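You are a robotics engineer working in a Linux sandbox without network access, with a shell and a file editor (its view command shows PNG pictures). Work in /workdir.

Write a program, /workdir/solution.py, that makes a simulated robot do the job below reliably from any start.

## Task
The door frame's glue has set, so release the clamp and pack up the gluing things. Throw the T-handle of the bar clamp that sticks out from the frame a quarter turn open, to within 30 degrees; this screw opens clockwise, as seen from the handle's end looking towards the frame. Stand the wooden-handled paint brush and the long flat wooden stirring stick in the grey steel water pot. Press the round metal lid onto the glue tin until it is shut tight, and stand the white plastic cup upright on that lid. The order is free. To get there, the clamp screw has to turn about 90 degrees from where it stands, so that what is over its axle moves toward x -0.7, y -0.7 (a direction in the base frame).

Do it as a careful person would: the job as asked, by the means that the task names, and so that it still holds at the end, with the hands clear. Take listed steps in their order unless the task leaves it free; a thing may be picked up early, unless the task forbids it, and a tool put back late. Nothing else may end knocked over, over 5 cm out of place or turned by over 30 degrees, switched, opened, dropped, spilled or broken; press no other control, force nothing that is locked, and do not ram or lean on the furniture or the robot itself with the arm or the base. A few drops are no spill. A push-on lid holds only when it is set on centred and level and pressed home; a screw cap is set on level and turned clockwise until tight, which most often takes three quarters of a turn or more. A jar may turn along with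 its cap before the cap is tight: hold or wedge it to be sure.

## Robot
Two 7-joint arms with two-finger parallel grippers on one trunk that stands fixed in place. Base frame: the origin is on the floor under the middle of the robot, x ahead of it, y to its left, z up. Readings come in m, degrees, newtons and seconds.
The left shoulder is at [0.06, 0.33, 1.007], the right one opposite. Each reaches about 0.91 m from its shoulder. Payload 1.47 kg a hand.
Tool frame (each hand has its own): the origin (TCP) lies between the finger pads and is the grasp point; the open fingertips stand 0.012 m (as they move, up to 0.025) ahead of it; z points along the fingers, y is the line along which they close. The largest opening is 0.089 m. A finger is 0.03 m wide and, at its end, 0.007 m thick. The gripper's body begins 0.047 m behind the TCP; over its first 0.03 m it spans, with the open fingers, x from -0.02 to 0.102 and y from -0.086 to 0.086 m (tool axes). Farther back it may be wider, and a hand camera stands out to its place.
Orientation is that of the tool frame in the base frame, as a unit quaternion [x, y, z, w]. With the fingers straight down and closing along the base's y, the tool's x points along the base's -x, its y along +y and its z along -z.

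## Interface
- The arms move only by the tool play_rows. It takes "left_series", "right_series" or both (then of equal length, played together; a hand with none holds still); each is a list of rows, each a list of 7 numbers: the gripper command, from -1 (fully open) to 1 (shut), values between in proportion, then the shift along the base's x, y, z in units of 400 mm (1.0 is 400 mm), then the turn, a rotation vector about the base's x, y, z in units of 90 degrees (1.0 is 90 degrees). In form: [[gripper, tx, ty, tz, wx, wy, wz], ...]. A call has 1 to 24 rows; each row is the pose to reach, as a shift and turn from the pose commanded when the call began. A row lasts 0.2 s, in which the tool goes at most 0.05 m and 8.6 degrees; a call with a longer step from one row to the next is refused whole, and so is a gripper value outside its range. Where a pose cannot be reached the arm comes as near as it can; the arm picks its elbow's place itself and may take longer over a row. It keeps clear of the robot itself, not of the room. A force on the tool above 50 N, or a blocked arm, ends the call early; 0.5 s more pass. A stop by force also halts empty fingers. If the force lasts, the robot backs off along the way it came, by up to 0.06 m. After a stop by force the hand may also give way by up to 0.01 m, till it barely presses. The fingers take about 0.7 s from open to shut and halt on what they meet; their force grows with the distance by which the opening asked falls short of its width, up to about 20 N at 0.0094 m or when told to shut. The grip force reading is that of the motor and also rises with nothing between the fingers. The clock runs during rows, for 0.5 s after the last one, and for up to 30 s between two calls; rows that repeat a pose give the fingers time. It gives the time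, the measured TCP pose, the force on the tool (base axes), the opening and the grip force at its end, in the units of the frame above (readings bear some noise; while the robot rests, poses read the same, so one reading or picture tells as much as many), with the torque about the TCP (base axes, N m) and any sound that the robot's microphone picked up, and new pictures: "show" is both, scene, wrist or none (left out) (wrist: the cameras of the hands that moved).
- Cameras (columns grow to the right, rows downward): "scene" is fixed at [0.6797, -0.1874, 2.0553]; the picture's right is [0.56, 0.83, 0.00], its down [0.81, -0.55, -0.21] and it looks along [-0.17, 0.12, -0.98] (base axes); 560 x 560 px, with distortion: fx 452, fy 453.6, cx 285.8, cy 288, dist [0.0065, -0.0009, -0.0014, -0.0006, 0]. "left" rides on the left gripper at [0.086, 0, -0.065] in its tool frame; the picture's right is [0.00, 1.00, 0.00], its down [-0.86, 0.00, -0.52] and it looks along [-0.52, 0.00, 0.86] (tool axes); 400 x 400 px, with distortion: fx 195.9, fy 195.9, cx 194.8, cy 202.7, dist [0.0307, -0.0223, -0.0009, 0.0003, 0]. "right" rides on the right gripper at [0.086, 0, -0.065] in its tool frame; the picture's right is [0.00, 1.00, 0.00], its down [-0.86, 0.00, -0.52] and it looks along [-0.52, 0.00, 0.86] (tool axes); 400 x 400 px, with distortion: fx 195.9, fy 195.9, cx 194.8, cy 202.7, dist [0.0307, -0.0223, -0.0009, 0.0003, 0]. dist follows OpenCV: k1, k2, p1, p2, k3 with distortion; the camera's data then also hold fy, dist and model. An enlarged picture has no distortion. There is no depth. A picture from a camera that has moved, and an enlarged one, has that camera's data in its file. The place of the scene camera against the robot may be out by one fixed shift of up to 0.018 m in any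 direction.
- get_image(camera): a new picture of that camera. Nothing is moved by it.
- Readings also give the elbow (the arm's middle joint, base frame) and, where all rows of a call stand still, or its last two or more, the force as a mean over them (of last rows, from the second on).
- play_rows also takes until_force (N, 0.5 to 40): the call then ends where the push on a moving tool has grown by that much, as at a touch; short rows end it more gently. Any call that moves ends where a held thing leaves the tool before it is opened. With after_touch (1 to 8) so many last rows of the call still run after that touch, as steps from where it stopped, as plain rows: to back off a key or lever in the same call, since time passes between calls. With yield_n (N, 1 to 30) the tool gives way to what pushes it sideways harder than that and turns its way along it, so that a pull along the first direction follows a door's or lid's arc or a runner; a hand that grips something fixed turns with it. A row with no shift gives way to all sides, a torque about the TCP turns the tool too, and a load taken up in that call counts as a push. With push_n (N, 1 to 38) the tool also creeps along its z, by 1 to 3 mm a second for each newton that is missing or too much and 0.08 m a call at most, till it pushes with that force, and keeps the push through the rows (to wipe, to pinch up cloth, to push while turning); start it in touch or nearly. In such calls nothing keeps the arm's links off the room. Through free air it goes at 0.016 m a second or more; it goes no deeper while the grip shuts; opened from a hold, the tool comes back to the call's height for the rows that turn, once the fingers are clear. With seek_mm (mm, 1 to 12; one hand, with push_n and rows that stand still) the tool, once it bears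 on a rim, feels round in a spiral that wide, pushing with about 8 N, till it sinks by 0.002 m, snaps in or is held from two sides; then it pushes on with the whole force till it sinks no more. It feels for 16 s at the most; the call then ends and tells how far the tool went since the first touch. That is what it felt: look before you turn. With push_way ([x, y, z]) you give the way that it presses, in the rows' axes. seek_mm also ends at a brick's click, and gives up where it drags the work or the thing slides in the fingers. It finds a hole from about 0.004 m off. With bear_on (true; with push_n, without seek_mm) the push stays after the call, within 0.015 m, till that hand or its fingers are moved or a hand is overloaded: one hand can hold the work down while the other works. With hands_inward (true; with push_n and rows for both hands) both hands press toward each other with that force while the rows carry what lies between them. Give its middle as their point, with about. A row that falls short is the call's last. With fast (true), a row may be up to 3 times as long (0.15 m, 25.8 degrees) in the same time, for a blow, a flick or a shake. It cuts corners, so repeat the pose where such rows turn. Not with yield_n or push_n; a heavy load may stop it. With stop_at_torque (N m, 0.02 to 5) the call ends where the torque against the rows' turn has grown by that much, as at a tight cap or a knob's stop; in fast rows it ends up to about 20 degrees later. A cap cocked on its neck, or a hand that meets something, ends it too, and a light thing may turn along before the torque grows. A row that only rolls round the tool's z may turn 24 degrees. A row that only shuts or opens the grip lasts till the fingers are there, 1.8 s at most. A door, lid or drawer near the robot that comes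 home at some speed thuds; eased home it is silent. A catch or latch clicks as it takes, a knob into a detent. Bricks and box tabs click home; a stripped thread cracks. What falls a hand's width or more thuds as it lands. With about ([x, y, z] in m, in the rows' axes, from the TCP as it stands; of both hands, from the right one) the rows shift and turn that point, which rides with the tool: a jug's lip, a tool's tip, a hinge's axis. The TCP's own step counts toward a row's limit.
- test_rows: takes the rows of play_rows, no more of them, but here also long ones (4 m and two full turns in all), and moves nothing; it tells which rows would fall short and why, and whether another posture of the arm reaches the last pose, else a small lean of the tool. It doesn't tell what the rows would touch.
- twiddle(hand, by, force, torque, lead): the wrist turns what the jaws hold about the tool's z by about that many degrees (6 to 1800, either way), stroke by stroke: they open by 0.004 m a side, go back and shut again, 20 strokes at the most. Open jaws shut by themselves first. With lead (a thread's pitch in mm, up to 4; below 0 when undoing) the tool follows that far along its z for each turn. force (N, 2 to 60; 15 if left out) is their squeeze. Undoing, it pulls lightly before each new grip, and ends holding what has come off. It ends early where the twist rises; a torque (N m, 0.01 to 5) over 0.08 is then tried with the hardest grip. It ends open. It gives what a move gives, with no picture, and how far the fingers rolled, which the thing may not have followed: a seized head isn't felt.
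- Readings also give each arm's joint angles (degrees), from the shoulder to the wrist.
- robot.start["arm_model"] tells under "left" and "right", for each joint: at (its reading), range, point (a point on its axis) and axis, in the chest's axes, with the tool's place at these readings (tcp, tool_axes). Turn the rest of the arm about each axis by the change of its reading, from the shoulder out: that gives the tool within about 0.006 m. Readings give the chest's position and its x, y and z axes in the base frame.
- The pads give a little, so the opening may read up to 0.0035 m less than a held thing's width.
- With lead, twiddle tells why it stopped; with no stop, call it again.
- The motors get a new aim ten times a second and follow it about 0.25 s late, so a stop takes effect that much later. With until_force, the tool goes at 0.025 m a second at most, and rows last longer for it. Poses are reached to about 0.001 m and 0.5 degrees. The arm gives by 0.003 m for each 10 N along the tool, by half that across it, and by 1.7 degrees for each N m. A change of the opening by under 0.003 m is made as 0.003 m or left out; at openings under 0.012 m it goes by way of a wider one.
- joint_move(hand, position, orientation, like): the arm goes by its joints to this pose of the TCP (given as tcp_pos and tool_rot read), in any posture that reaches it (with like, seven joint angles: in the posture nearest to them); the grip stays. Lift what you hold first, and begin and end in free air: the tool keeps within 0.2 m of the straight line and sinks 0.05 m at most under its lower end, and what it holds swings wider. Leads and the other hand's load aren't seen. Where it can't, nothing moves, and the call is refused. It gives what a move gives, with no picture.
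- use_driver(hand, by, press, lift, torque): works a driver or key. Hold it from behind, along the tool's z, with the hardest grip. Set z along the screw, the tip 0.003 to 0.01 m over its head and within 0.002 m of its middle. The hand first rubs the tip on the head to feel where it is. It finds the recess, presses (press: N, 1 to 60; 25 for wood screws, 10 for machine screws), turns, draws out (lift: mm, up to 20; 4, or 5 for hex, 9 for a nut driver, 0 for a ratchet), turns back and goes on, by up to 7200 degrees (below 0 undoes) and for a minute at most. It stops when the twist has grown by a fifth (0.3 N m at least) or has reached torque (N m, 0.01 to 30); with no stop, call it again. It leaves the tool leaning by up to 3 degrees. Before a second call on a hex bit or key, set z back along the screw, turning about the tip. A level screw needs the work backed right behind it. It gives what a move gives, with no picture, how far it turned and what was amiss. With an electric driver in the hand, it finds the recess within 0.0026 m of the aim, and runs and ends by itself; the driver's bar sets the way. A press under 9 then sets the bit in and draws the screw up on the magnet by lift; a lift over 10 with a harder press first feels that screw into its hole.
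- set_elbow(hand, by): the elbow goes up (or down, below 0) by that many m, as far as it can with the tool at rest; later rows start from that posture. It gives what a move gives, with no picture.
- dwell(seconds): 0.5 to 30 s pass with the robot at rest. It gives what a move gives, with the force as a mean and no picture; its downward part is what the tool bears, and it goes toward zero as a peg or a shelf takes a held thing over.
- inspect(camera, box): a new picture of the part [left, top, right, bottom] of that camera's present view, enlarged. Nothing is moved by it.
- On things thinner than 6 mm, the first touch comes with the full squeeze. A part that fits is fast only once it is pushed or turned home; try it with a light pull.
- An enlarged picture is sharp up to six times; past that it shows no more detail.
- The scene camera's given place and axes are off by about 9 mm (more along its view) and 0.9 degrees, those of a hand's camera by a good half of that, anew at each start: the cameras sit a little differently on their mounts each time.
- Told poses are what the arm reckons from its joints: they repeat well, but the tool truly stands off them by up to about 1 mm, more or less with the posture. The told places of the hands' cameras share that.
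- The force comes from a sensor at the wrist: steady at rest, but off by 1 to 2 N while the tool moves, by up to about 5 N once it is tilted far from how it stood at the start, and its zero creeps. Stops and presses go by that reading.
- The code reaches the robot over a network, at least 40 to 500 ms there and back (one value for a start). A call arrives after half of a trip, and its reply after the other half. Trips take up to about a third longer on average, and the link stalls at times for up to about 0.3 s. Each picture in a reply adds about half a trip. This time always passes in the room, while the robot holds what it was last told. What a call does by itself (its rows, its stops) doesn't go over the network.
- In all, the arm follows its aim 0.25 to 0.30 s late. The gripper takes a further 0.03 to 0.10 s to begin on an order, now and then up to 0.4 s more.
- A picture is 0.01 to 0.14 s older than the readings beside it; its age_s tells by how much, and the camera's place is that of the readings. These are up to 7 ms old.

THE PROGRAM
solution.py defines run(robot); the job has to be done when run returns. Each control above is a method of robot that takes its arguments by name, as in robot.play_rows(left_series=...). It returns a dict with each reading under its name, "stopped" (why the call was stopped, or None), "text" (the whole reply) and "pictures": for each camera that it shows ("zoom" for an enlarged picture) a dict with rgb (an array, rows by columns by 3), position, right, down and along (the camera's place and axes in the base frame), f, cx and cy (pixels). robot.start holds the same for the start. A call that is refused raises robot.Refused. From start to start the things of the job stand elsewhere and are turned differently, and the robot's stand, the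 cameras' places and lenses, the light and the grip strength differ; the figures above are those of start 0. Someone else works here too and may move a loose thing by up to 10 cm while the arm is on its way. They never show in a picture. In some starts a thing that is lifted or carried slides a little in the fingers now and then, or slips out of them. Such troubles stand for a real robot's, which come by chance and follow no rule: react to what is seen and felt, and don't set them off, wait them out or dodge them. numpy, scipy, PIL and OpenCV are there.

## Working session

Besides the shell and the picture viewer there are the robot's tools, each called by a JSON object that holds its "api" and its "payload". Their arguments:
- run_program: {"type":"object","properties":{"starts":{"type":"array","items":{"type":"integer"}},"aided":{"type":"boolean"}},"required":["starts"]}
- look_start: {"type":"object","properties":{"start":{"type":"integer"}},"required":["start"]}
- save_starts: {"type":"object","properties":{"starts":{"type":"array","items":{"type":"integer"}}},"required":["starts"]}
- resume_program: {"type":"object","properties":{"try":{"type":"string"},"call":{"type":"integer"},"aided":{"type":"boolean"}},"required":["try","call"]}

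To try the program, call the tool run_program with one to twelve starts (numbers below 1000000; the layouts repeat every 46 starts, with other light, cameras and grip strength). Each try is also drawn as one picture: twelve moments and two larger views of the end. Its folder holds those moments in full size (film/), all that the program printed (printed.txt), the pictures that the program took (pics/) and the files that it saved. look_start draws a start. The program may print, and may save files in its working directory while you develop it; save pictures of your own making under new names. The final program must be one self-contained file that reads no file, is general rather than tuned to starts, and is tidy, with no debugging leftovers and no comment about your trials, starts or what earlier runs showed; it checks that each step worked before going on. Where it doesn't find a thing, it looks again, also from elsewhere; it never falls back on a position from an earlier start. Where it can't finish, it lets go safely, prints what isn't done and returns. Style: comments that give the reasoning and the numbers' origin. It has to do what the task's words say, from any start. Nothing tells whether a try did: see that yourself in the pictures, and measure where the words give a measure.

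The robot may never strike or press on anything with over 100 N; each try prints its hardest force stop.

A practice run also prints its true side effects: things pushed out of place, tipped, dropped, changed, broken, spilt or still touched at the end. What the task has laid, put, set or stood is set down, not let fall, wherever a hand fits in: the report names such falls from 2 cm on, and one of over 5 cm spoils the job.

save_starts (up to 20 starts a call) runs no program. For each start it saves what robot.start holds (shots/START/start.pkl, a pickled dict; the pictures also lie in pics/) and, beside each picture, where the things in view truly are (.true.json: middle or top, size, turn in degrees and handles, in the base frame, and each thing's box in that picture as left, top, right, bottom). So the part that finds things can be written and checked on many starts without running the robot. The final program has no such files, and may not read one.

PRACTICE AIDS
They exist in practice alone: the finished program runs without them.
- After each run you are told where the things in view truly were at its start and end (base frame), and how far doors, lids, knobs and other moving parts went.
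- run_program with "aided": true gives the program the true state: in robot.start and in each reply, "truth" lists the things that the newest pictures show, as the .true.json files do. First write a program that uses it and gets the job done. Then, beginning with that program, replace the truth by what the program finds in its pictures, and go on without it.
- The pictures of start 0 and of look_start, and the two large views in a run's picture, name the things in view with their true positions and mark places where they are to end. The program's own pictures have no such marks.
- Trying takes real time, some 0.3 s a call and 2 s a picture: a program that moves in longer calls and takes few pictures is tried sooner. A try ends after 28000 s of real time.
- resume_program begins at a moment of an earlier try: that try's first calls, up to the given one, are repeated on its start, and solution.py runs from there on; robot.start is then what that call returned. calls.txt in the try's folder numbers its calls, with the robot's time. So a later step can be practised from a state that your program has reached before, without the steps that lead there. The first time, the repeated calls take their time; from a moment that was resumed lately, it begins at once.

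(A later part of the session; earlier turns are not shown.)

```bash
cd /workdir; cat src/d2_eyes.py; cat dev/spy.py
```

```text
# ---------------------------------------------------------------------- looking for the things

THICKNESS = {"tin": TIN_TOP - BENCH, "lid": LID_THICK, "cup": CUP_HEIGHT, "pot": POT_TOP - BENCH,
             "brush": 0.017, "stick": 0.008}
# How far a camera may sit off its told mount: shifts (m) and turns (radians) in its own axes.
MOUNT_SPREADS = {"scene": np.array([0.015, 0.015, 0.02, 0.012, 0.012, 0.012]),
                 "left": np.array([0.004, 0.004, 0.005, 0.007, 0.007, 0.007]),
                 "right": np.array([0.004, 0.004, 0.005, 0.007, 0.007, 0.007])}


def bench_solids(frame):
    """The bench and the door frame on it, from the stile's outer corner and the way that it runs."""
    def block(along, outward, top):
        centre = frame.place + np.mean(along) * frame.along + np.mean(outward) * frame.across
        return Solid(centre, top, 0.0, frame.azimuth, (np.ptp(along) / 2, np.ptp(outward) / 2))
    return {"bench": block((-1.0, 2.0), (-1.5, BENCH_MARGIN), BENCH),
            "stile": block((0.0, 2.0), (-STILE_WIDTH, 0.0), FRAME),
            "rail": block((0.12, 0.27), (-1.0, -STILE_WIDTH), FRAME),
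            "clamp": block((0.18, 0.23), (0.0, 0.35), 0.86),
            "wall": block((-2.0, 2.0), (1.5, 2.0), 2.5), "shelf": block((-2.0, -1.2), (-2.0, 2.0), 2.5)}


class Eyes:
    """Where the things were last seen, and what has been learnt about the cameras.

    Looks are taken with an arm's hand camera, or with the scene camera where no arm is given.
    """

    def __init__(self, robot, arms):
        self.robot, self.arms, self.things = robot, arms, {}
        self.mounts = {camera: np.zeros(6) for camera in MOUNT_SPREADS}
        self.sightings = []

    def picture(self, arm=None):
        camera = arm.side if arm else "scene"
        if arm:
            balls = np.vstack([finger_balls(arm.width), HAND_BALLS[:6]])
            balls = np.column_stack([apply(arm.pose, balls[:, :3]), balls[:, 3]])
        else:
            balls = np.vstack([np.column_stack(each.chain.balls(each.posture, each.width)) for each in self.arms])
        return Picture(camera, self.robot.get_image(camera=camera)["pictures"][camera], self.mounts[camera], balls)

    def enlarge(self, picture, place, extent):
        """A new picture of the part around the place, if that is much smaller than the whole."""
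        corners = picture.project(place + 1.2 * extent * np.array([flat(azimuth) for azimuth in range(0, 360, 45)]))
        half = max(np.ptp(corners, axis=0).max() / 2, picture.size / 12)      # sharp up to six times
        if half > picture.size / 2.6:
            return picture
        middle = corners.mean(0).clip(half, picture.size - half)
        reply = self.robot.inspect(camera=picture.camera, box=[int(each) for each in (*middle - half, *middle + half)])
        return Picture(picture.camera, reply["pictures"]["zoom"], self.mounts[picture.camera], picture.balls)

    def confirm(self, name, picture, guesses):
        """Fit the guesses and note the best that is surely the thing; gives its score, or else 0.

        A coarse picture is enlarged for this.
        """
        shape, fit = SHAPES[name], Picture.fit_stick if name == "stick" else Picture.fit_lying
        best, best_score = None, shape.sure
        for thing, score in sorted((picture.fit_lying(shape, each) for each in guesses), key=lambda each: -each[1])[:3]:
            if score > 0.5 * shape.sure and best_score < shape.sure + 0.12:
                coarse = score < shape.sure or picture.pixel_at(thing.place) > 0.0013
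                thing, score = fit(self.enlarge(picture, thing.place, shape.extent) if coarse else picture, shape, thing)
                if score >= best_score:
                    best, best_score = thing, score
        if best:
            self.things[name] = best
            self.sightings.append((name, picture.camera, picture.told, (best.place - picture.eye) @ picture.pose[:3, :3],
                                   best.place[2]))
        return best_score if best else 0.0

    def region(self, name):
        """The middle and the reach of where a thing can be; all are near the frame's corner."""
        if name == "frame":
            return np.array([0.45, 0.0, FRAME]), 0.65
        frame = self.things["frame"]
        if name == "handle":
            return at_height(frame.place + 0.2 * frame.along + 0.42 * frame.across, AXLE), 0.1
        return at_height(frame.place - 0.17 * frame.along - 0.3 * frame.across, BENCH), 0.45

    def support(self, places, name):
        """The height of what a thing with its middle at these places would rest on."""
        solids = [solid for part, solid in bench_solids(self.things["frame"]).items() if part in ("bench", "stile", "rail")]
        if name in ("lid", "cup") and "tin" in self.things:
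            solids.append(Solid(self.things["tin"].place, TIN_TOP if name == "lid" else LID_SHUT, TIN_RADIUS))
        return np.max([solid.top * (solid.distance(places * [1, 1, 0]) == 0) for solid in solids], 0)

    def find(self, name, picture):
        """Search all of the picture where the thing can be, on whatever it may rest."""
        shape, (centre, reach) = SHAPES[name], self.region(name)
        if name == "frame":
            return self.confirm(name, picture, picture.search(shape, centre, reach, np.arange(0, 360, 2), 2))
        if name == "handle":
            azimuths = self.things["frame"].azimuth - 90 + np.array([-2, 0, 2])
            return self.confirm(name, picture, picture.search(shape, centre, reach, azimuths, 3))
        grid, guesses = level_grid(centre, np.arange(-reach, reach, 0.02)), []
        supports = self.support(grid, name)
        for height in np.unique(supports[supports > 0]):
            low, high = grid[supports == height].min(0), grid[supports == height].max(0)
            guesses += picture.search(shape, at_height((low + high) / 2, height + THICKNESS[name]),
                                      (high - low).max() / 2 + 0.02, np.arange(0, shape.symmetry or 1, 3),
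                                      4 if height == BENCH else 2, lambda places: self.support(places, name) == height)
        return self.confirm(name, picture, guesses)

    def follow(self, name, picture, reach=0.13):
        """Search near where the thing was, at the same height; someone may have moved it by 0.1."""
        last, shape = self.things[name], SHAPES[name]
        azimuths = last.azimuth + (np.arange(-45, 46, 3) if shape.symmetry else np.zeros(1))
        guesses = picture.search(shape, last.place, reach, azimuths, 3)
        if name == "stick":     # from close by both ends may be hidden; then it has not moved lengthwise
            guesses = [replace(each, place=each.place + ((last.place - each.place) @ each.along) * each.along)
                       for each in guesses]
        return self.confirm(name, picture, [last] + guesses)

    def unmoved(self, name, picture):
        """Whether a thing that may be mostly hidden by the robot shows where it was."""
        last, shape = self.things[name], replace(SHAPES[name], shown=0.2)
        seen, score = picture.fit_lying(shape, last)
        return score >= shape.sure and apart(seen.place, last.place) < 0.008

    def look(self, arm, name):
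        """The thing as the hand's camera sees it now, or else the scene camera."""
        last, picture = self.things[name], self.picture(arm)
        if not (self.follow(name, picture) or self.unmoved(name, picture) or self.follow(name, self.picture())):
            raise Trouble(f"the {name} is not where it was")
        seen = self.things[name]
        if name == "stick":     # which end is the pointed one is better seen from afar
            seen.azimuth = last.azimuth + wrap(2 * (seen.azimuth - last.azimuth)) / 2
        return seen

    def moved(self, name):
        """Whether the scene camera sees that a thing has been moved.  If not, the closer look stands."""
        last, scene = self.things[name], self.picture()
        there = self.unmoved(name, self.enlarge(scene, last.place, SHAPES[name].extent))
        # Where the arm hides it, the tin's lower rim can pass for a lid, but scores under 0.6.
        if not there and self.follow(name, scene) > 0.66 and apart(self.things[name].place, last.place) > 0.015:
            return True
        self.things[name] = last
        return False

    def calibrate(self):
        """Work out how the cameras really sit, from things that were seen from several sides.

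        The mounts are set so that all lines of sight to one thing meet at its known height.
        """
        sightings = [each for each in self.sightings if not SHAPES[each[0]].symmetry]
        names, spreads = sorted({each[0] for each in sightings}), np.concatenate(list(MOUNT_SPREADS.values()))

        def mounts(values):
            return dict(zip(MOUNT_SPREADS, (values[:len(spreads)] * spreads).reshape(-1, 6)))

        def misses(values):
            result, twists = [values[:len(spreads)]], mounts(values)
            places = dict(zip(names, values[len(spreads):].reshape(-1, 2)))
            for name, camera, told, sight, height in sightings:
                eye, point = apply(told @ twist(twists[camera]), np.array([np.zeros(3), sight]))
                result.append((onto(eye, point, height) - self.things[name].place)[:2] / 0.0005 - places[name])
            return np.concatenate(result)
        values = np.zeros(len(spreads) + 2 * len(names))
        for loss in ("soft_l1", "cauchy"):      # the last ignores a thing that was moved meanwhile
            values = least_squares(misses, values, loss=loss, f_scale=2.0).x
        self.mounts = mounts(values)

    def bar_angle(self, arm):
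        """How far the T-handle has turned from level, as both the hand's and the scene camera see it."""
        handle, shape, angles = self.things["handle"], SHAPES["handle"], np.arange(-40, 140, 6)
        freedom = np.diag([0.003, 0.003, 0.001, 0.03, 0.0, 0.0])
        fits = [[picture.fit(shape, handle.pose @ pose(np.zeros(3), turn([angle, 0, 0])), freedom, 0.01) for angle in angles]
                for picture in (self.picture(arm), self.enlarge(self.picture(), handle.place, 0.11))]
        best = np.sum([[score for _, score in each] for each in fits], 0).argmax()
        placed, score = max((each[best] for each in fits), key=lambda fit: fit[1])
        self.dbg = [round(each[best][1], 2) for each in fits]
        if score < shape.sure:
            raise Trouble("the clamp's handle cannot be made out")
        self.things["handle"] = replace(handle, place=at_height(placed[:3, 3], AXLE))
        return float(angles[best])

    def in_hand(self, arm, name, held, end):
        """A held rod's pose in the hand, where it may have slid or pivoted about the finger pads.

        The camera sees its face, so its distance and its pitch show in how wide it looks.  With
        end -1 the rod is held the other way round.
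        """
        picture, face = self.picture(arm), pose(THICKNESS[name] / 2 * UP, np.eye(3))
        shape = replace(SHAPES[name], pieces=SHAPES[name].pieces * [end, end, 1, end, end, 1, 1, 1, 1])
        shape.pieces[:, 6] = EITHER     # the room behind it is now lighter, now darker
        pads = (np.linalg.inv(held @ face) @ [0, 0, 0.012, 1])[:3] * [1, 0, 0]
        turns = np.array([[0, 0.05, 0], [0, 0, 0.02]])
        freedom = np.vstack([np.diag([0.004, 0.001, 0.002, 0.0, 0.0, 0.0])[:3], np.hstack([np.cross(pads, turns), turns])])
        fits = [picture.fit(shape, arm.pose @ held @ face @ twist(pitch * freedom[3]), freedom, 0.004)
                for pitch in (0, -1.5, 1.5, -3, 3)]
        placed, score = max(fits, key=lambda fit: fit[1])
        seen = np.linalg.inv(arm.pose) @ placed @ np.linalg.inv(face)
        # The fit's own error puts the rod's foot up to 7 mm off, so less than that is no slip.
        foot = np.array([[shape.extent, 0.0, 0.0]])
        return seen if score > 0.5 and np.linalg.norm(apply(seen, foot) - apply(held, foot)) > 0.007 else held

    def stands(self, name, before, after):
        """Whether a rod stands in the pot, from scene pictures taken before and after it was put there.

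        Each way to lean on the rim is tried: where the rod's upper part would show, the picture
        has to have changed, and to be the colour of wood when set against the bench.
        """
        pot, length = self.things["pot"], 2 * SHAPES[name].extent
        styles = np.array(list(product(range(0, 360, 4), range(3, 31, 3))))
        outward = np.array([flat(azimuth) for azimuth in styles[:, 0]])[:, None]
        lean = np.radians(styles[:, 1])[:, None, None]
        runs = (length - THICKNESS["pot"] - np.linspace(0.02, 0.08, 9))[:, None]
        points = pot.place + 0.026 * outward + runs * (np.sin(lean) * outward + np.cos(lean) * UP)
        bench = np.nanmedian(after.plan(self.region("pot")[0], 20, 0.01), (0, 1))
        tones = after.tones_at(points)
        signs = np.minimum(strength(WOOD, tones - bench), strength(EITHER, tones - before.tones_at(points)))
        scores = np.nan_to_num(signs).clip(0, 1).mean(1)
        self.dbg = scores.max()
        return scores.max() > 0.6

    def clutter(self, picture, known):
        """Solids for whatever else lies on the bench and is not hidden by the known solids.

        Wooden tools and rags are lighter than the bench and at least as warm, a tape measure is
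        blue, and a pencil red.
        """
        cell, cells = 0.004, 140
        centre = self.region("pot")[0] + 0.02 * UP
        places, tones = level_grid(centre, np.arange(-cells, cells + 1) * cell), picture.plan(centre, cells, cell)
        free = (self.support(places, "pot") == BENCH) & np.isfinite(tones[..., 0])
        for height, solid in product(np.arange(BENCH, 1.11, 0.03), known):
            if height < solid.top + 0.02:
                free &= solid.distance(onto(picture.eye, places, height) * [1, 1, 0]) > 0.015
        light, red, yellow = np.moveaxis(tones - np.median(tones[free], 0), -1, 0)
        solids = []
        for odd, thinnest, shortest, radius, height in (((light > 0.35) & (red + yellow > 0.0), 5, 0, 0.007, 0.065),
                                                        (red + yellow < -0.6, 2, 0, 0.03, 0.065),
                                                        (red - yellow > 0.17, 1, 10, 0.007, 0.01)):
            odd = cv2.morphologyEx((odd & free).astype(np.uint8), cv2.MORPH_OPEN, np.ones((thinnest, thinnest)))
            for outline in cv2.findContours(odd, cv2.RETR_EXTERNAL, cv2.CHAIN_APPROX_SIMPLE)[0]:
                (x, y), sides, azimuth = cv2.minAreaRect(outline)
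                if max(sides) >= shortest:
                    solids.append(Solid(places[round(y), round(x)], BENCH + height, radius, azimuth, cell * np.array(sides) / 2))
        return solids

import pickle, builtins, time as _time
np.set_printoptions(suppress=True,precision=4,linewidth=170)
_log=[]
def print(*a):
    with open('log.txt','a') as f: builtins.print(*a,file=f)
    t=' '.join(str(x) for x in a)
    if t.split(':')[0] in ('handle','lid','cup','brush','stick','looking round','Not done') or t.startswith(('Done','  could')): builtins.print(t[:110])
_NAMES={'paint brush':'brush','stirring stick':'stick','brush water pot':'pot','glue tin':'tin','tin lid':'lid','glue cup':'cup','clamp screw':'handle'}
class Spy:
    """dev only: logs what the truth says after each call"""
    def __init__(s,robot):
        s._r=robot; s.start=robot.start; s.Refused=robot.Refused; s.last={}; s.n=0; s.tool=None; s.w=0.089; s.gf=0; s.raw={}; s.job=None; s.q=None
    def __getattr__(s,name):
        f=getattr(s._r,name)
        def call(**kw):
            s.n+=1
            try: r=f(**kw)
            except s.Refused as e:
                print('  #%d %s REFUSED %s'%(s.n,name,str(e)[:200])); raise
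            if 'right_tcp_pos' in r:
                s.tool=pose(np.array(r['right_tcp_pos']),Rotation.from_quat(r['right_tool_rot']).as_matrix()); s.w=r['right_gripper_width']; s.gf=r['right_grip_force']; s.q=r['right_joint angles']
            if name in('play_rows','joint_move','test_rows','dwell'):
                ex=[l[:170] for l in r['text'].split('\n') if not l.startswith(('left_','right_','chest','time','every row','truth')) and 'joints allow' not in l and 'changed by as much' not in l]
                if ex: print('  #%d %s'%(s.n,name),ex)
            for t in r.get('truth',[]) if s.tool is not None else []:
                n=t['name']; s.raw[n]=t; c=np.array(t['centre'],float); rel=s.tool[:3,:3].T@(c-s.tool[:3,3])
                if n in s.last and n not in('clamp screw','clamp jaw','packing block'):
                    d=np.linalg.norm(c-s.last[n][0]); dr=np.linalg.norm(rel-s.last[n][1])
                    if d>0.003 and dr>0.003 and (s.last[n][2]>=s.n-4 or s.gf<3):
                        print('  #%d(%d) MOVED'%(s.n,s.last[n][2]),n,s.last[n][0],'->',c,'rel',s.last[n][1].round(3),'->',rel.round(3),'tilt',t.get('tilt'),'yaw',t.get('yaw'),'w',s.w)
                s.last[n]=(c,rel,s.n)
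            if name in('get_image','inspect'):
                cam=kw['camera']; import sys as _s
                tag='_'.join(_s._getframe(k).f_code.co_name.strip('<>') for k in (2,3))
                pickle.dump(dict(pic=r['pictures']['zoom' if name=='inspect' else cam],all=dict(s.raw),cam=cam,tag=tag,tool=s.tool,width=s.w,q=s.q,mounts=s.job.eyes.mounts,things=dict((k,(v.place,v.azimuth)) for k,v in s.job.things.items())),open('L%03d_%s%s_%s.pkl'%(s.n,cam,'Z'*(name=='inspect'),tag),'wb'))
            return r
        return call
_confirm=Eyes.confirm
def _c(s,name,picture,guesses):
    ok=_confirm(s,name,picture,guesses); spy=s.robot; t={_NAMES.get(k):v for k,v in spy.raw.items()}
    if not ok: print('    #%d %s %s not seen'%(spy.n,picture.camera,name)); return ok
    th=s.things[name]; k='handle' if name=='frame' else name
    if k in t:
        t=t[k]; az=t.get('yaw',0) if name in RODS else 0
        if k=='handle':
            ax=unit(np.array(t['axis'],float)); p=np.array(t['pivot'])-.0365*ax; az=bearing(ax)
            if name=='frame': p=at_height(p+.4115*ax-.197*np.cross(UP,ax),FRAME); az+=90
        else: p=at_height(t['centre'],t['foot_top_z'][1])
        e=(th.place-p)*1000
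        print('    #%d %s %s err %.1f %.1f %.1f az %.1f s %.2f%s'%(spy.n,picture.camera,name,e@flat(az),e@flat(az+90),e[2],wrap(th.azimuth-az),ok,' WRONG' if np.abs(e).max()>(6 if s.mounts['right'].any() else 60) else ''))
    else: print('    #%d %s %s at'%(spy.n,picture.camera,name),th.place,round(th.azimuth,1))
    return ok
Eyes.confirm=_c
_bar=Eyes.bar_angle
def _b(s,arm):
    a=_bar(s,arm); print('    bar',a,s.dbg,arm.side,'true',s.robot.raw.get('clamp screw',{}).get('now')); return a
Eyes.bar_angle=_b
_st=Eyes.stands
def _s(s,name,*a):
    r=_st(s,name,*a); print("    stands",name,r if name in s.robot.job.done else "True(na) %s"%r,round(float(getattr(s,"dbg",0)),2)); return r
Eyes.stands=_s
_ih=Eyes.in_hand
def _i(s,arm,name,held,end):
    r=_ih(s,arm,name,held,end); t={_NAMES.get(k):v for k,v in s.robot.raw.items()}.get(name)
    print('    held',name,'changed' if r is not held else 'same','prior',(arm.pose@held)[:3,3],'new',(arm.pose@r)[:3,3],'true',t and t['centre'],'w',arm.width); return r
Eyes.in_hand=_i
_init=Job.__init__
def _j(s,robot): _init(s,robot); robot.job=s
Job.__init__=_j
_run=run
def run(robot):
    try: _run(Spy(robot))
    except Exception:
        import traceback; print(traceback.format_exc()); raise
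```

```bash
cd /workdir; sed -n 1,380p src/e_job.py
```

```text
# ------------------------------------------------------------------------------------ the job

PARK = np.array([-110.0, -35.0, 0.0, 115.0, 0.0, 100.0, 0.0])    # folded high, out to its own side
AZIMUTHS = range(0, 360, 20)
DRAG_OPENING = 0.02     # two fingertips side by side keep what they drag from spinning
OVERHANG = 0.030        # of the lid over the frame's edge: a good bite, its middle still 25 mm in
CUP_GRIP = 0.071        # 5 mm under the rim's width: the thin cup gives and is held with about 8 N


@dataclass
class Rod:
    """The brush or the stick.  Its own frame: x toward the end that goes down, z out of its face."""
    half_length: float
    half_width: float
    thickness: float
    grips: dict         # where it may be held (along x from its middle): its width there
    widths: tuple       # the limits of the opening when the fingers hold it
    opening: float      # of the fingers as they come down around it
    either_end: bool    # whether it may stand on either end


RODS = {"brush": Rod(0.111, 0.026, 0.017, {-0.06: 0.028, -0.045: 0.024}, (0.015, 0.036), 0.05, False),
        "stick": Rod(0.151, 0.0105, 0.008, {-0.07: 0.02, -0.035: 0.02, -0.105: 0.02, 0.0: 0.02}, (0.005, 0.026), 0.042, True)}
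STEPS = {"handle": "open the clamp", "lid": "press the lid onto the tin", "cup": "stand the cup on the lid",
         "brush": "stand the brush in the pot", "stick": "stand the stick in the pot"}


def fingertips_at(point, azimuth, tilt, opening):
    """The tool's pose at which the fingertips just touch a level face at this point."""
    tool = hand_pose(point, azimuth, tilt)
    corner = (FINGER_HALF - 0.001) * abs(np.sin(np.radians(tilt)))      # the tips' edges are bevelled
    return shifted(backed(tool, tip_ahead(opening)), corner * UP)


def rod_grasp(rod, thing, end, grip, pitch):
    """The tool's pose to take a lying rod at, and the rod's own frame.

    The fingers point toward the end that will go down by pitch, so that the hand is above its
    grip once the rod is upright.  The camera is on that end's side and keeps the rod in view.
    """
    azimuth = thing.azimuth + 180.0 * (end < 0)
    frame = pose(at_height(thing.place, BENCH + rod.thickness / 2), turn(azimuth * UP))
    # Tilted, the fingers cover the rod best about 9 mm behind the middle of their tips.
    point = at_height(thing.place, BENCH) + (grip + 0.009 * min(pitch / 30, 1)) * flat(azimuth)
    return fingertips_at(point, azimuth, pitch, rod.grips[grip]), frame


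def rod_balls(rod, held):
    """Balls that cover a rod, in the tool frame; held is the rod's pose in that frame."""
    radius = max(rod.thickness / 2, 0.008)
    side = max(rod.half_width - radius, 0.0)
    points = np.unique([[x, y * side * (x > 0), 0.0] for y in (-1, 1)
                        for x in np.linspace(radius - rod.half_length, rod.half_length - radius, 9)], axis=0)
    return np.column_stack([apply(held, points), np.full(len(points), radius)])


class Job:
    def __init__(self, robot):
        self.arms = [Arm(robot, "right"), Arm(robot, "left")]
        self.eyes = Eyes(robot, self.arms)
        self.things = self.eyes.things
        self.clutter, self.hidden_clutter = [], []      # as the scene camera sees it, and where that is blind
        self.done, self.unseen = set(), set()
        self.scene = None           # the last survey's picture
        self.before = {}            # for each rod that has left its place, the picture from before that
        self.begun, self.failed = [], []        # first poses of the ways begun in this step, and of failed ones
        self.pot_side = None        # azimuth from the pot to the hand that stood the first rod in it

    # -------------------------------------------------------------------- the room and planning

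    def thing_solid(self, name):
        thing, done = self.things[name], name in self.done
        if name == "handle":        # while it is unsure how the bar stands, both ways count
            return Solid(thing.place, AXLE + 0.012 + BAR_HALF, 0.012, thing.azimuth, (0.01, BAR_HALF * (not done)))
        if name in RODS and done:       # it leans somewhere over the pot
            return Solid(self.things["pot"].place - 0.02 * thing.along, POT_FLOOR + 2 * RODS[name].half_length, 0.035,
                         thing.azimuth, (0.02, 0.0) if name == "brush" else (0.09, 0.06))
        if name in RODS:
            return Solid(thing.place, thing.place[2], 0.0, thing.azimuth, (RODS[name].half_length, RODS[name].half_width))
        radius = {"tin": TIN_RADIUS, "lid": LID_RADIUS, "cup": CUP_RADIUS, "pot": POT_RADIUS}[name]
        return Solid(thing.place, thing.place[2], radius)

    def solids(self, arm, without=()):
        """What this arm has to keep clear of, while the other one is parked."""
        other = self.arms[1 - self.arms.index(arm)]
        solids = {"plate": Solid(np.array([0.01, 0.0]), 0.745, halves=(0.14, 0.42)),
                  "mast": Solid(np.array([-0.05, 0.0]), 2.0, 0.05),
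                  "other arm": Solid(other.chain.shoulder, 1.4, 0.16)}
        if other.parked:
            solids["other hand"] = Solid((other.chain.shoulder + other.place) / 2, 1.5, 0.25)
        if "frame" not in self.things:      # nothing seen yet: stay over all that a bench may hold
            return {**solids, "bench": Solid(np.zeros(2), 1.0, halves=(2.0, 2.0))}
        solids.update(bench_solids(self.things["frame"]))
        solids.update({f"clutter {count}": solid for count, solid in enumerate(self.clutter + self.hidden_clutter)})
        solids.update({name: self.thing_solid(name) for name in self.things if name != "frame"})
        return {name: solid for name, solid in solids.items() if name not in without}

    def park(self, arm):
        if not arm.parked:
            arm.travel(PARK, self.solids(arm))
            arm.parked = True

    def rate(self, ways, opening, touched=(), without=(), arm=None):
        """The ways that can be gone, best first.  Calling in the other arm costs a little."""
        rated = []
        for each in ([arm] if arm else self.arms) if ways else ():
            extra = 0.0 if each is self.arms[0] else 1.5
            rated += [replace(way, cost=way.cost + extra)
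                      for way in rate_ways(each, ways, self.solids(each, without), opening, touched)]
        return sorted(rated, key=lambda way: way.cost)

    def begin(self, ways, opening, touched=(), without=(), arm=None):
        """Take an arm to the first pose of the best way that the robot agrees to, and return it."""
        def cost(way):      # to come again from within 0.1 m and about 25 degrees of a failure costs more
            return way.cost + sum(np.abs((way.poses[0] - each) * [1, 1, 1, 4]).max() < 0.4 for each in self.failed)

        refusal = "no way within reach"
        for way in sorted(self.rate(ways, opening, touched, without, arm), key=cost)[:6]:
            arm = way.arm
            self.park(self.arms[1 - self.arms.index(arm)])
            if opening != arm.opening:
                arm.grip(opening)
            try:
                arm.travel(way.posture, self.solids(arm, without if arm.taken else ()), way.poses[0])
            except NoRoute as trouble:
                refusal = str(trouble)
                continue
            if arm.can_go(way.poses[1:]):
                self.begun.append(way.poses[0])
                return way
        raise NoRoute(refusal)

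    def approach(self, name, make_way, choices, opening, touched=(), without=(), arm=None):
        """Bring a hand to a way's second pose, close by a thing that two looks in a row show at rest.

        make_way(thing, *choice) lays a way out.  It is laid out again after each look; if the
        thing is no longer about where the plan had it, the planning begins again.
        """
        choices = list(choices)
        for _ in range(4):
            planned = self.things[name]
            ways = [replace(make_way(planned, *choice), note=choice) for choice in choices]
            way = self.begin(ways, opening, touched, without, arm)
            for looks in range(5):
                last, thing = self.things[name], self.eyes.look(way.arm, name)
                if apart(thing.place, planned.place) > 0.02 or abs(wrap(thing.azimuth - planned.azimuth)) > 8:
                    break
                way = replace(way, poses=make_way(thing, *way.note).poses)
                way.arm.move(way.poses[1])
                if looks and apart(thing.place, last.place) < 0.004:
                    return way
            way.arm.move(way.poses[0])
        raise Trouble(f"the {name} does not stay in one place")

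    # ------------------------------------------------------------------------------ looking round

    def view(self, target, azimuths=AZIMUTHS, distance=0.28):
        """A picture from a hand's camera over the target, as steep as can be; None if out of reach."""
        arm, target, ways = self.arms[0], at_height(target, TIN_TOP), []
        for azimuth, lean in product(azimuths, (-30, -15, 0, 15, 30)):
            sight = hand_pose(target, azimuth, lean)[:3, 2]
            axes = hand_pose(target, azimuth, lean + CAMERA_LEAN)[:3, :3]
            ways.append(Way([pose(target - distance * sight - axes @ CAMERA_PLACE, axes)], (lean / 20) ** 2))
        try:
            self.begin(ways, FULL_OPEN, arm=arm)
        except NoRoute:
            return None
        return self.eyes.picture(arm)

    def locate(self, name, scene):
        """Find a thing in the scene picture, or else with a hand's camera from several places."""
        def seen_in(picture):
            on_tin = name in self.things and name != "tin" and self.things[name].place[2] > TIN_TOP
            return picture and (on_tin and self.eyes.follow(name, picture) or self.eyes.find(name, picture))

        centre, reach = self.eyes.region(name)
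        targets = [self.things[name].place] if name in self.things else []
        targets += [centre] + [centre + 0.45 * reach * flat(azimuth) for azimuth in (0, 90, 180, 270)]
        if seen_in(scene) or any(seen_in(self.view(target)) for target in targets):
            return True
        self.unseen.add(name)
        return False

    def survey(self):
        """With the arms out of the way, see where everything is and whether what was done still holds."""
        for arm in self.arms:
            self.park(arm)
        scene, things = self.eyes.picture(), self.things
        self.scene, self.unseen = scene, set()
        for name in ("frame", "handle"):
            if name not in things and not self.locate(name, scene) and name == "frame":
                raise Trouble("the door frame is not to be seen")
        # What stands on top hides what is under it, and has gone along if the tin was moved.
        for name, under in (("cup", ("lid", "tin")), ("lid", ("tin",)), ("tin", ())):
            last = things.get(name)
            if self.locate(name, scene) and under and things[name].place[2] > TIN_TOP:
                if last and last.place[2] > TIN_TOP and apart(things[name].place, last.place) > 0.02:
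                    for each in under:
                        things[each] = Thing(things[each].place + at_height(things[name].place - last.place, 0.0))
                break
            if name not in self.unseen:
                self.done.discard(name)
        if self.done & set(RODS):       # they hide part of its rim, so it may go unnoticed where it was
            self.eyes.find("pot", scene)
        else:
            self.locate("pot", scene)
        for name in RODS:
            stands = name in self.before and "pot" in things and self.eyes.stands(name, self.before[name], scene)
            if not (stands and name in self.done) and self.locate(name, scene):
                self.done.discard(name)
                self.before.pop(name, None)
            elif stands:        # it may also have slipped out of the fingers into the pot
                self.done.add(name)
                self.unseen.discard(name)
        self.clutter = self.clutter_in(scene)
        print("survey", sorted(self.done), sorted(self.unseen))

    def clutter_in(self, picture):
        frame = bench_solids(self.things["frame"])
        known = [self.thing_solid(name) for name in self.things if name != "frame"]
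        return self.eyes.clutter(picture, known + [frame["stile"], frame["rail"]])

    def calibrate(self):
        """Look at the round things from several sides and heights, to learn how the cameras really sit.

        These views also show the clutter that lies where the scene camera is blind.
        """
        arm, views = self.arms[0], []
        names = [name for name in ("lid", "tin", "cup", "pot") if name in self.things]
        for name, side, distance in (("pot", 90, 0.22), ("tin", -90, 0.22), ("cup", 0, 0.24), ("tin", 90, 0.3), ("lid", 0, 0.3)):
            if name in names:
                target = self.things[name].place
                picture = self.view(target, bearing(target - arm.chain.shoulder) + side + np.array([0, -20, 20]), distance)
                if picture:
                    views.append(picture)
                    for each in names:
                        self.eyes.follow(each, picture, 0.06)
        self.eyes.calibrate()
        # The last view shows the frame's corner from close by, where the lid will be slid over its edge.
        close = self.eyes.follow("frame", self.eyes.picture(arm), 0.06)
        self.park(arm)
        for name in ("handle",) if close else ("frame", "handle"):
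            self.eyes.find(name, self.eyes.picture())
        self.survey()
        for picture in views:
            picture.set_right(self.eyes.mounts[arm.side])
            self.hidden_clutter += [solid for solid in self.clutter_in(picture)
                                    if np.isnan(self.scene.tones_at(solid.centre[None, None])).any()]

    # ---------------------------------------------------------------------- touching and holding

    def land(self, arm, goal, slack, force=2.0):
        """Lower the hand till it touches, which should be at the goal; returns how much higher it was."""
        if arm.place[2] > goal[2, 3] + slack + 0.006:
            arm.move(shifted(goal, (slack + 0.004) * UP), step=0.02)
        if not arm.feel(shifted(goal, -slack * UP), force):
            raise Trouble("the hand met nothing where it should have touched")
        high = arm.place[2] - goal[2, 3]
        if high > slack:
            raise Trouble("the hand touched something too early")
        return high

    def lift(self, arm, height, opening):
        """Lift what has been gripped, noting how to put it back should the rest go wrong."""
        arm.taken = way = Way([shifted(arm.pose, height * UP), arm.pose], note=opening, posture=arm.posture)
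        arm.move(way.poses[0], step=0.01)
        way.posture = arm.posture
        if not arm.holds():
            raise Trouble("it slipped out of the fingers")

    def drag(self, name, strokes, azimuths):
        """Slide a flat thing along with the fingertips, by the cheapest stroke that can be made.

        strokes(thing) lists them: where to touch down, the shift, how much deeper than the first
        touch to go, and the cost.  The hand's azimuths count from the thing's own.
        """
        def make_way(thing, number, azimuth, tilt):
            (point, shift, depth, cost), azimuth = strokes(thing)[number], thing.azimuth + azimuth
            if depth > 0 and tilt:      # tilted fingers press with the corners on the hand's side
                point = point + 0.013 * np.cos(np.radians(tilt)) * flat(azimuth)
            start = fingertips_at(point, azimuth, tilt, DRAG_OPENING)
            lifted = shifted(start, shift + 0.035 * UP)
            return Way([shifted(backed(start, 0.09), 0.02 * UP), shifted(start, 0.035 * UP), start,
                        shifted(start, shift), lifted, backed(lifted, 0.07)], cost + (tilt / 30) ** 2)

        choices = product(range(len(strokes(self.things[name]))), azimuths, (0, 15, 30, 45, 55))
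        way = self.approach(name, make_way, choices, DRAG_OPENING,
                            (name, "bench") + ("stile", "rail", "tin") * (name == "lid"))
        arm, thing = way.arm, self.things[name]
        _, shift, depth, _ = strokes(thing)[way.note[0]]
        print("stroke", name, way.note, shift.round(2), depth, round(way.cost, 1))
        start = shifted(way.poses[2], (self.land(arm, way.poses[2], 0.005) - depth) * UP)
        arm.push(start, shifted(start, shift), step=0.006)
        arm.move(*way.poses[4:])
        self.things[name] = replace(thing, place=thing.place + shift)
        self.eyes.look(arm, name)

    # -------------------------------------------------------------------------------- the clamp

    def open_clamp(self):
        """Push one end of the T-handle down and round with the shut fingers; about 2 N turn it.

        The handle's azimuth points along the screw to the frame.  Seen that way the screw opens
        clockwise, so the end on the right has to go down.  The hand leans to that side, the more so
        the farther the bar has turned, which keeps it clear of the end that rises.
        """
        def on_bar(handle, angle, lean, aside, roll, gap=0.0):
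            tilt = lean + (50.0 - lean) * angle / 90.0
            spoke = turn(angle * handle.along) @ -handle.across
            face = np.cross(spoke, handle.along)
            corner = 0.007 * abs(np.sin(np.radians(tilt - angle)))      # a fingertip is 7 mm thick
            point = handle.place + 0.062 * spoke + (BAR_RADIUS + corner + gap) * face
            tool = hand_pose(point, handle.azimuth + 90, tilt, roll) @ pose(np.zeros(3), turn([0, aside, 0]))
            return backed(tool, tip_ahead(0.0))

        def make_way(handle, *style):
            arc = [on_bar(handle, angle, *style) for angle in (0, 30, 60, 90)]
            away = shifted(arc[-1], -0.03 * handle.across)
            return Way([on_bar(handle, 0, *style, 0.13), on_bar(handle, 0, *style, 0.06), *arc,
                        away, shifted(away, 0.17 * UP)], abs(style[1]) / 25)

        styles = product((10, 30), (0, -15, 15, -30, 30), (90, -90))
        way = self.begin([replace(make_way(self.things["handle"], *style), note=style) for style in styles],
                         0.0, without=("handle",))
        arm = way.arm
        for pushes in range(4):
            angle = self.eyes.bar_angle(arm)
            handle = self.things["handle"]
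            if abs(angle - 90) < 20:        # the angle is seen to within 10 degrees, and 30 are allowed
                return
            if not -25 < angle < 90 or pushes == 3:
                break
            # The bar may be a little higher than it looks, and the fingers have to start above it.
            angle -= 10
            arm.move(on_bar(handle, angle, *way.note, 0.03))
            arm.push(*(on_bar(handle, each, *way.note) for each in np.linspace(angle, 91, 10)))
            arm.move(*make_way(handle, *way.note).poses[-2:])
        raise Trouble(f"the clamp's handle stands at {angle:.0f} degrees")

    # ---------------------------------------------------------------------------------- the lid

    def overhang(self, lid):
        """How far the lid lies out over the edge of the frame, or of the bench if it is down there."""
        frame = self.things["frame"]
        edge = 0.0 if lid.place[2] > FRAME else BENCH_MARGIN
        return (lid.place - frame.place) @ frame.across + LID_RADIUS - edge

    def slide_lid_out(self):
        """The lid is too wide for the jaws and too flat to lift: slide it out over the frame's edge."""
        frame = self.things["frame"]

        def strokes(lid):
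            along = (lid.place - frame.place) @ frame.along
            wanted = np.clip(along, 0.05, 0.085) if lid.place[2] > FRAME else min(along, -0.09)
            shift = (OVERHANG - self.overhang(lid)) * frame.across + (wanted - along) * frame.along
            # Pressed a little behind its middle it cannot tip over the edge; it creeps back by 8 %.
            return [(lid.place - 0.008 * frame.across, 1.08 * shift, 0.0012, 0.0)]

        for _ in range(4):
            if abs(self.overhang(self.things["lid"]) - OVERHANG) < 0.006:
                return
            self.drag("lid", strokes, AZIMUTHS)
        raise Trouble("the lid does not slide to the edge")

    def carry_lid(self):
        """Pinch the overhanging part with level fingers and lay the lid on the tin's rim."""
        frame, lid, tin = (self.things[name] for name in ("frame", "lid", "tin"))
        inside = LID_RADIUS - self.overhang(lid)     # from the lid's middle to the edge under it
        ways = []
        for skew, roll, swing in product((0, -10, 10, -20, 20, -30, 30), (90, -90), range(-120, 121, 20)):
            azimuth = frame.azimuth - 90 + skew
            # The lower finger stops 3 mm short of the frame's side, and later 4 mm outside the tin.
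            reach = (inside + 0.003 + FINGER_HALF * abs(np.sin(np.radians(skew)))) / np.cos(np.radians(skew))
            pinch = hand_pose(lid.place - LID_THICK / 2 * UP, azimuth, 90, roll)
            pinch = backed(pinch, reach + tip_ahead(0.024))
            laid = hand_pose(tin.place + LID_THICK / 2 * UP, azimuth + swing, 90, roll)
            laid = backed(laid, TIN_RADIUS + 0.004 + tip_ahead(0.018))
            over = shifted(laid, 0.03 * UP)
```

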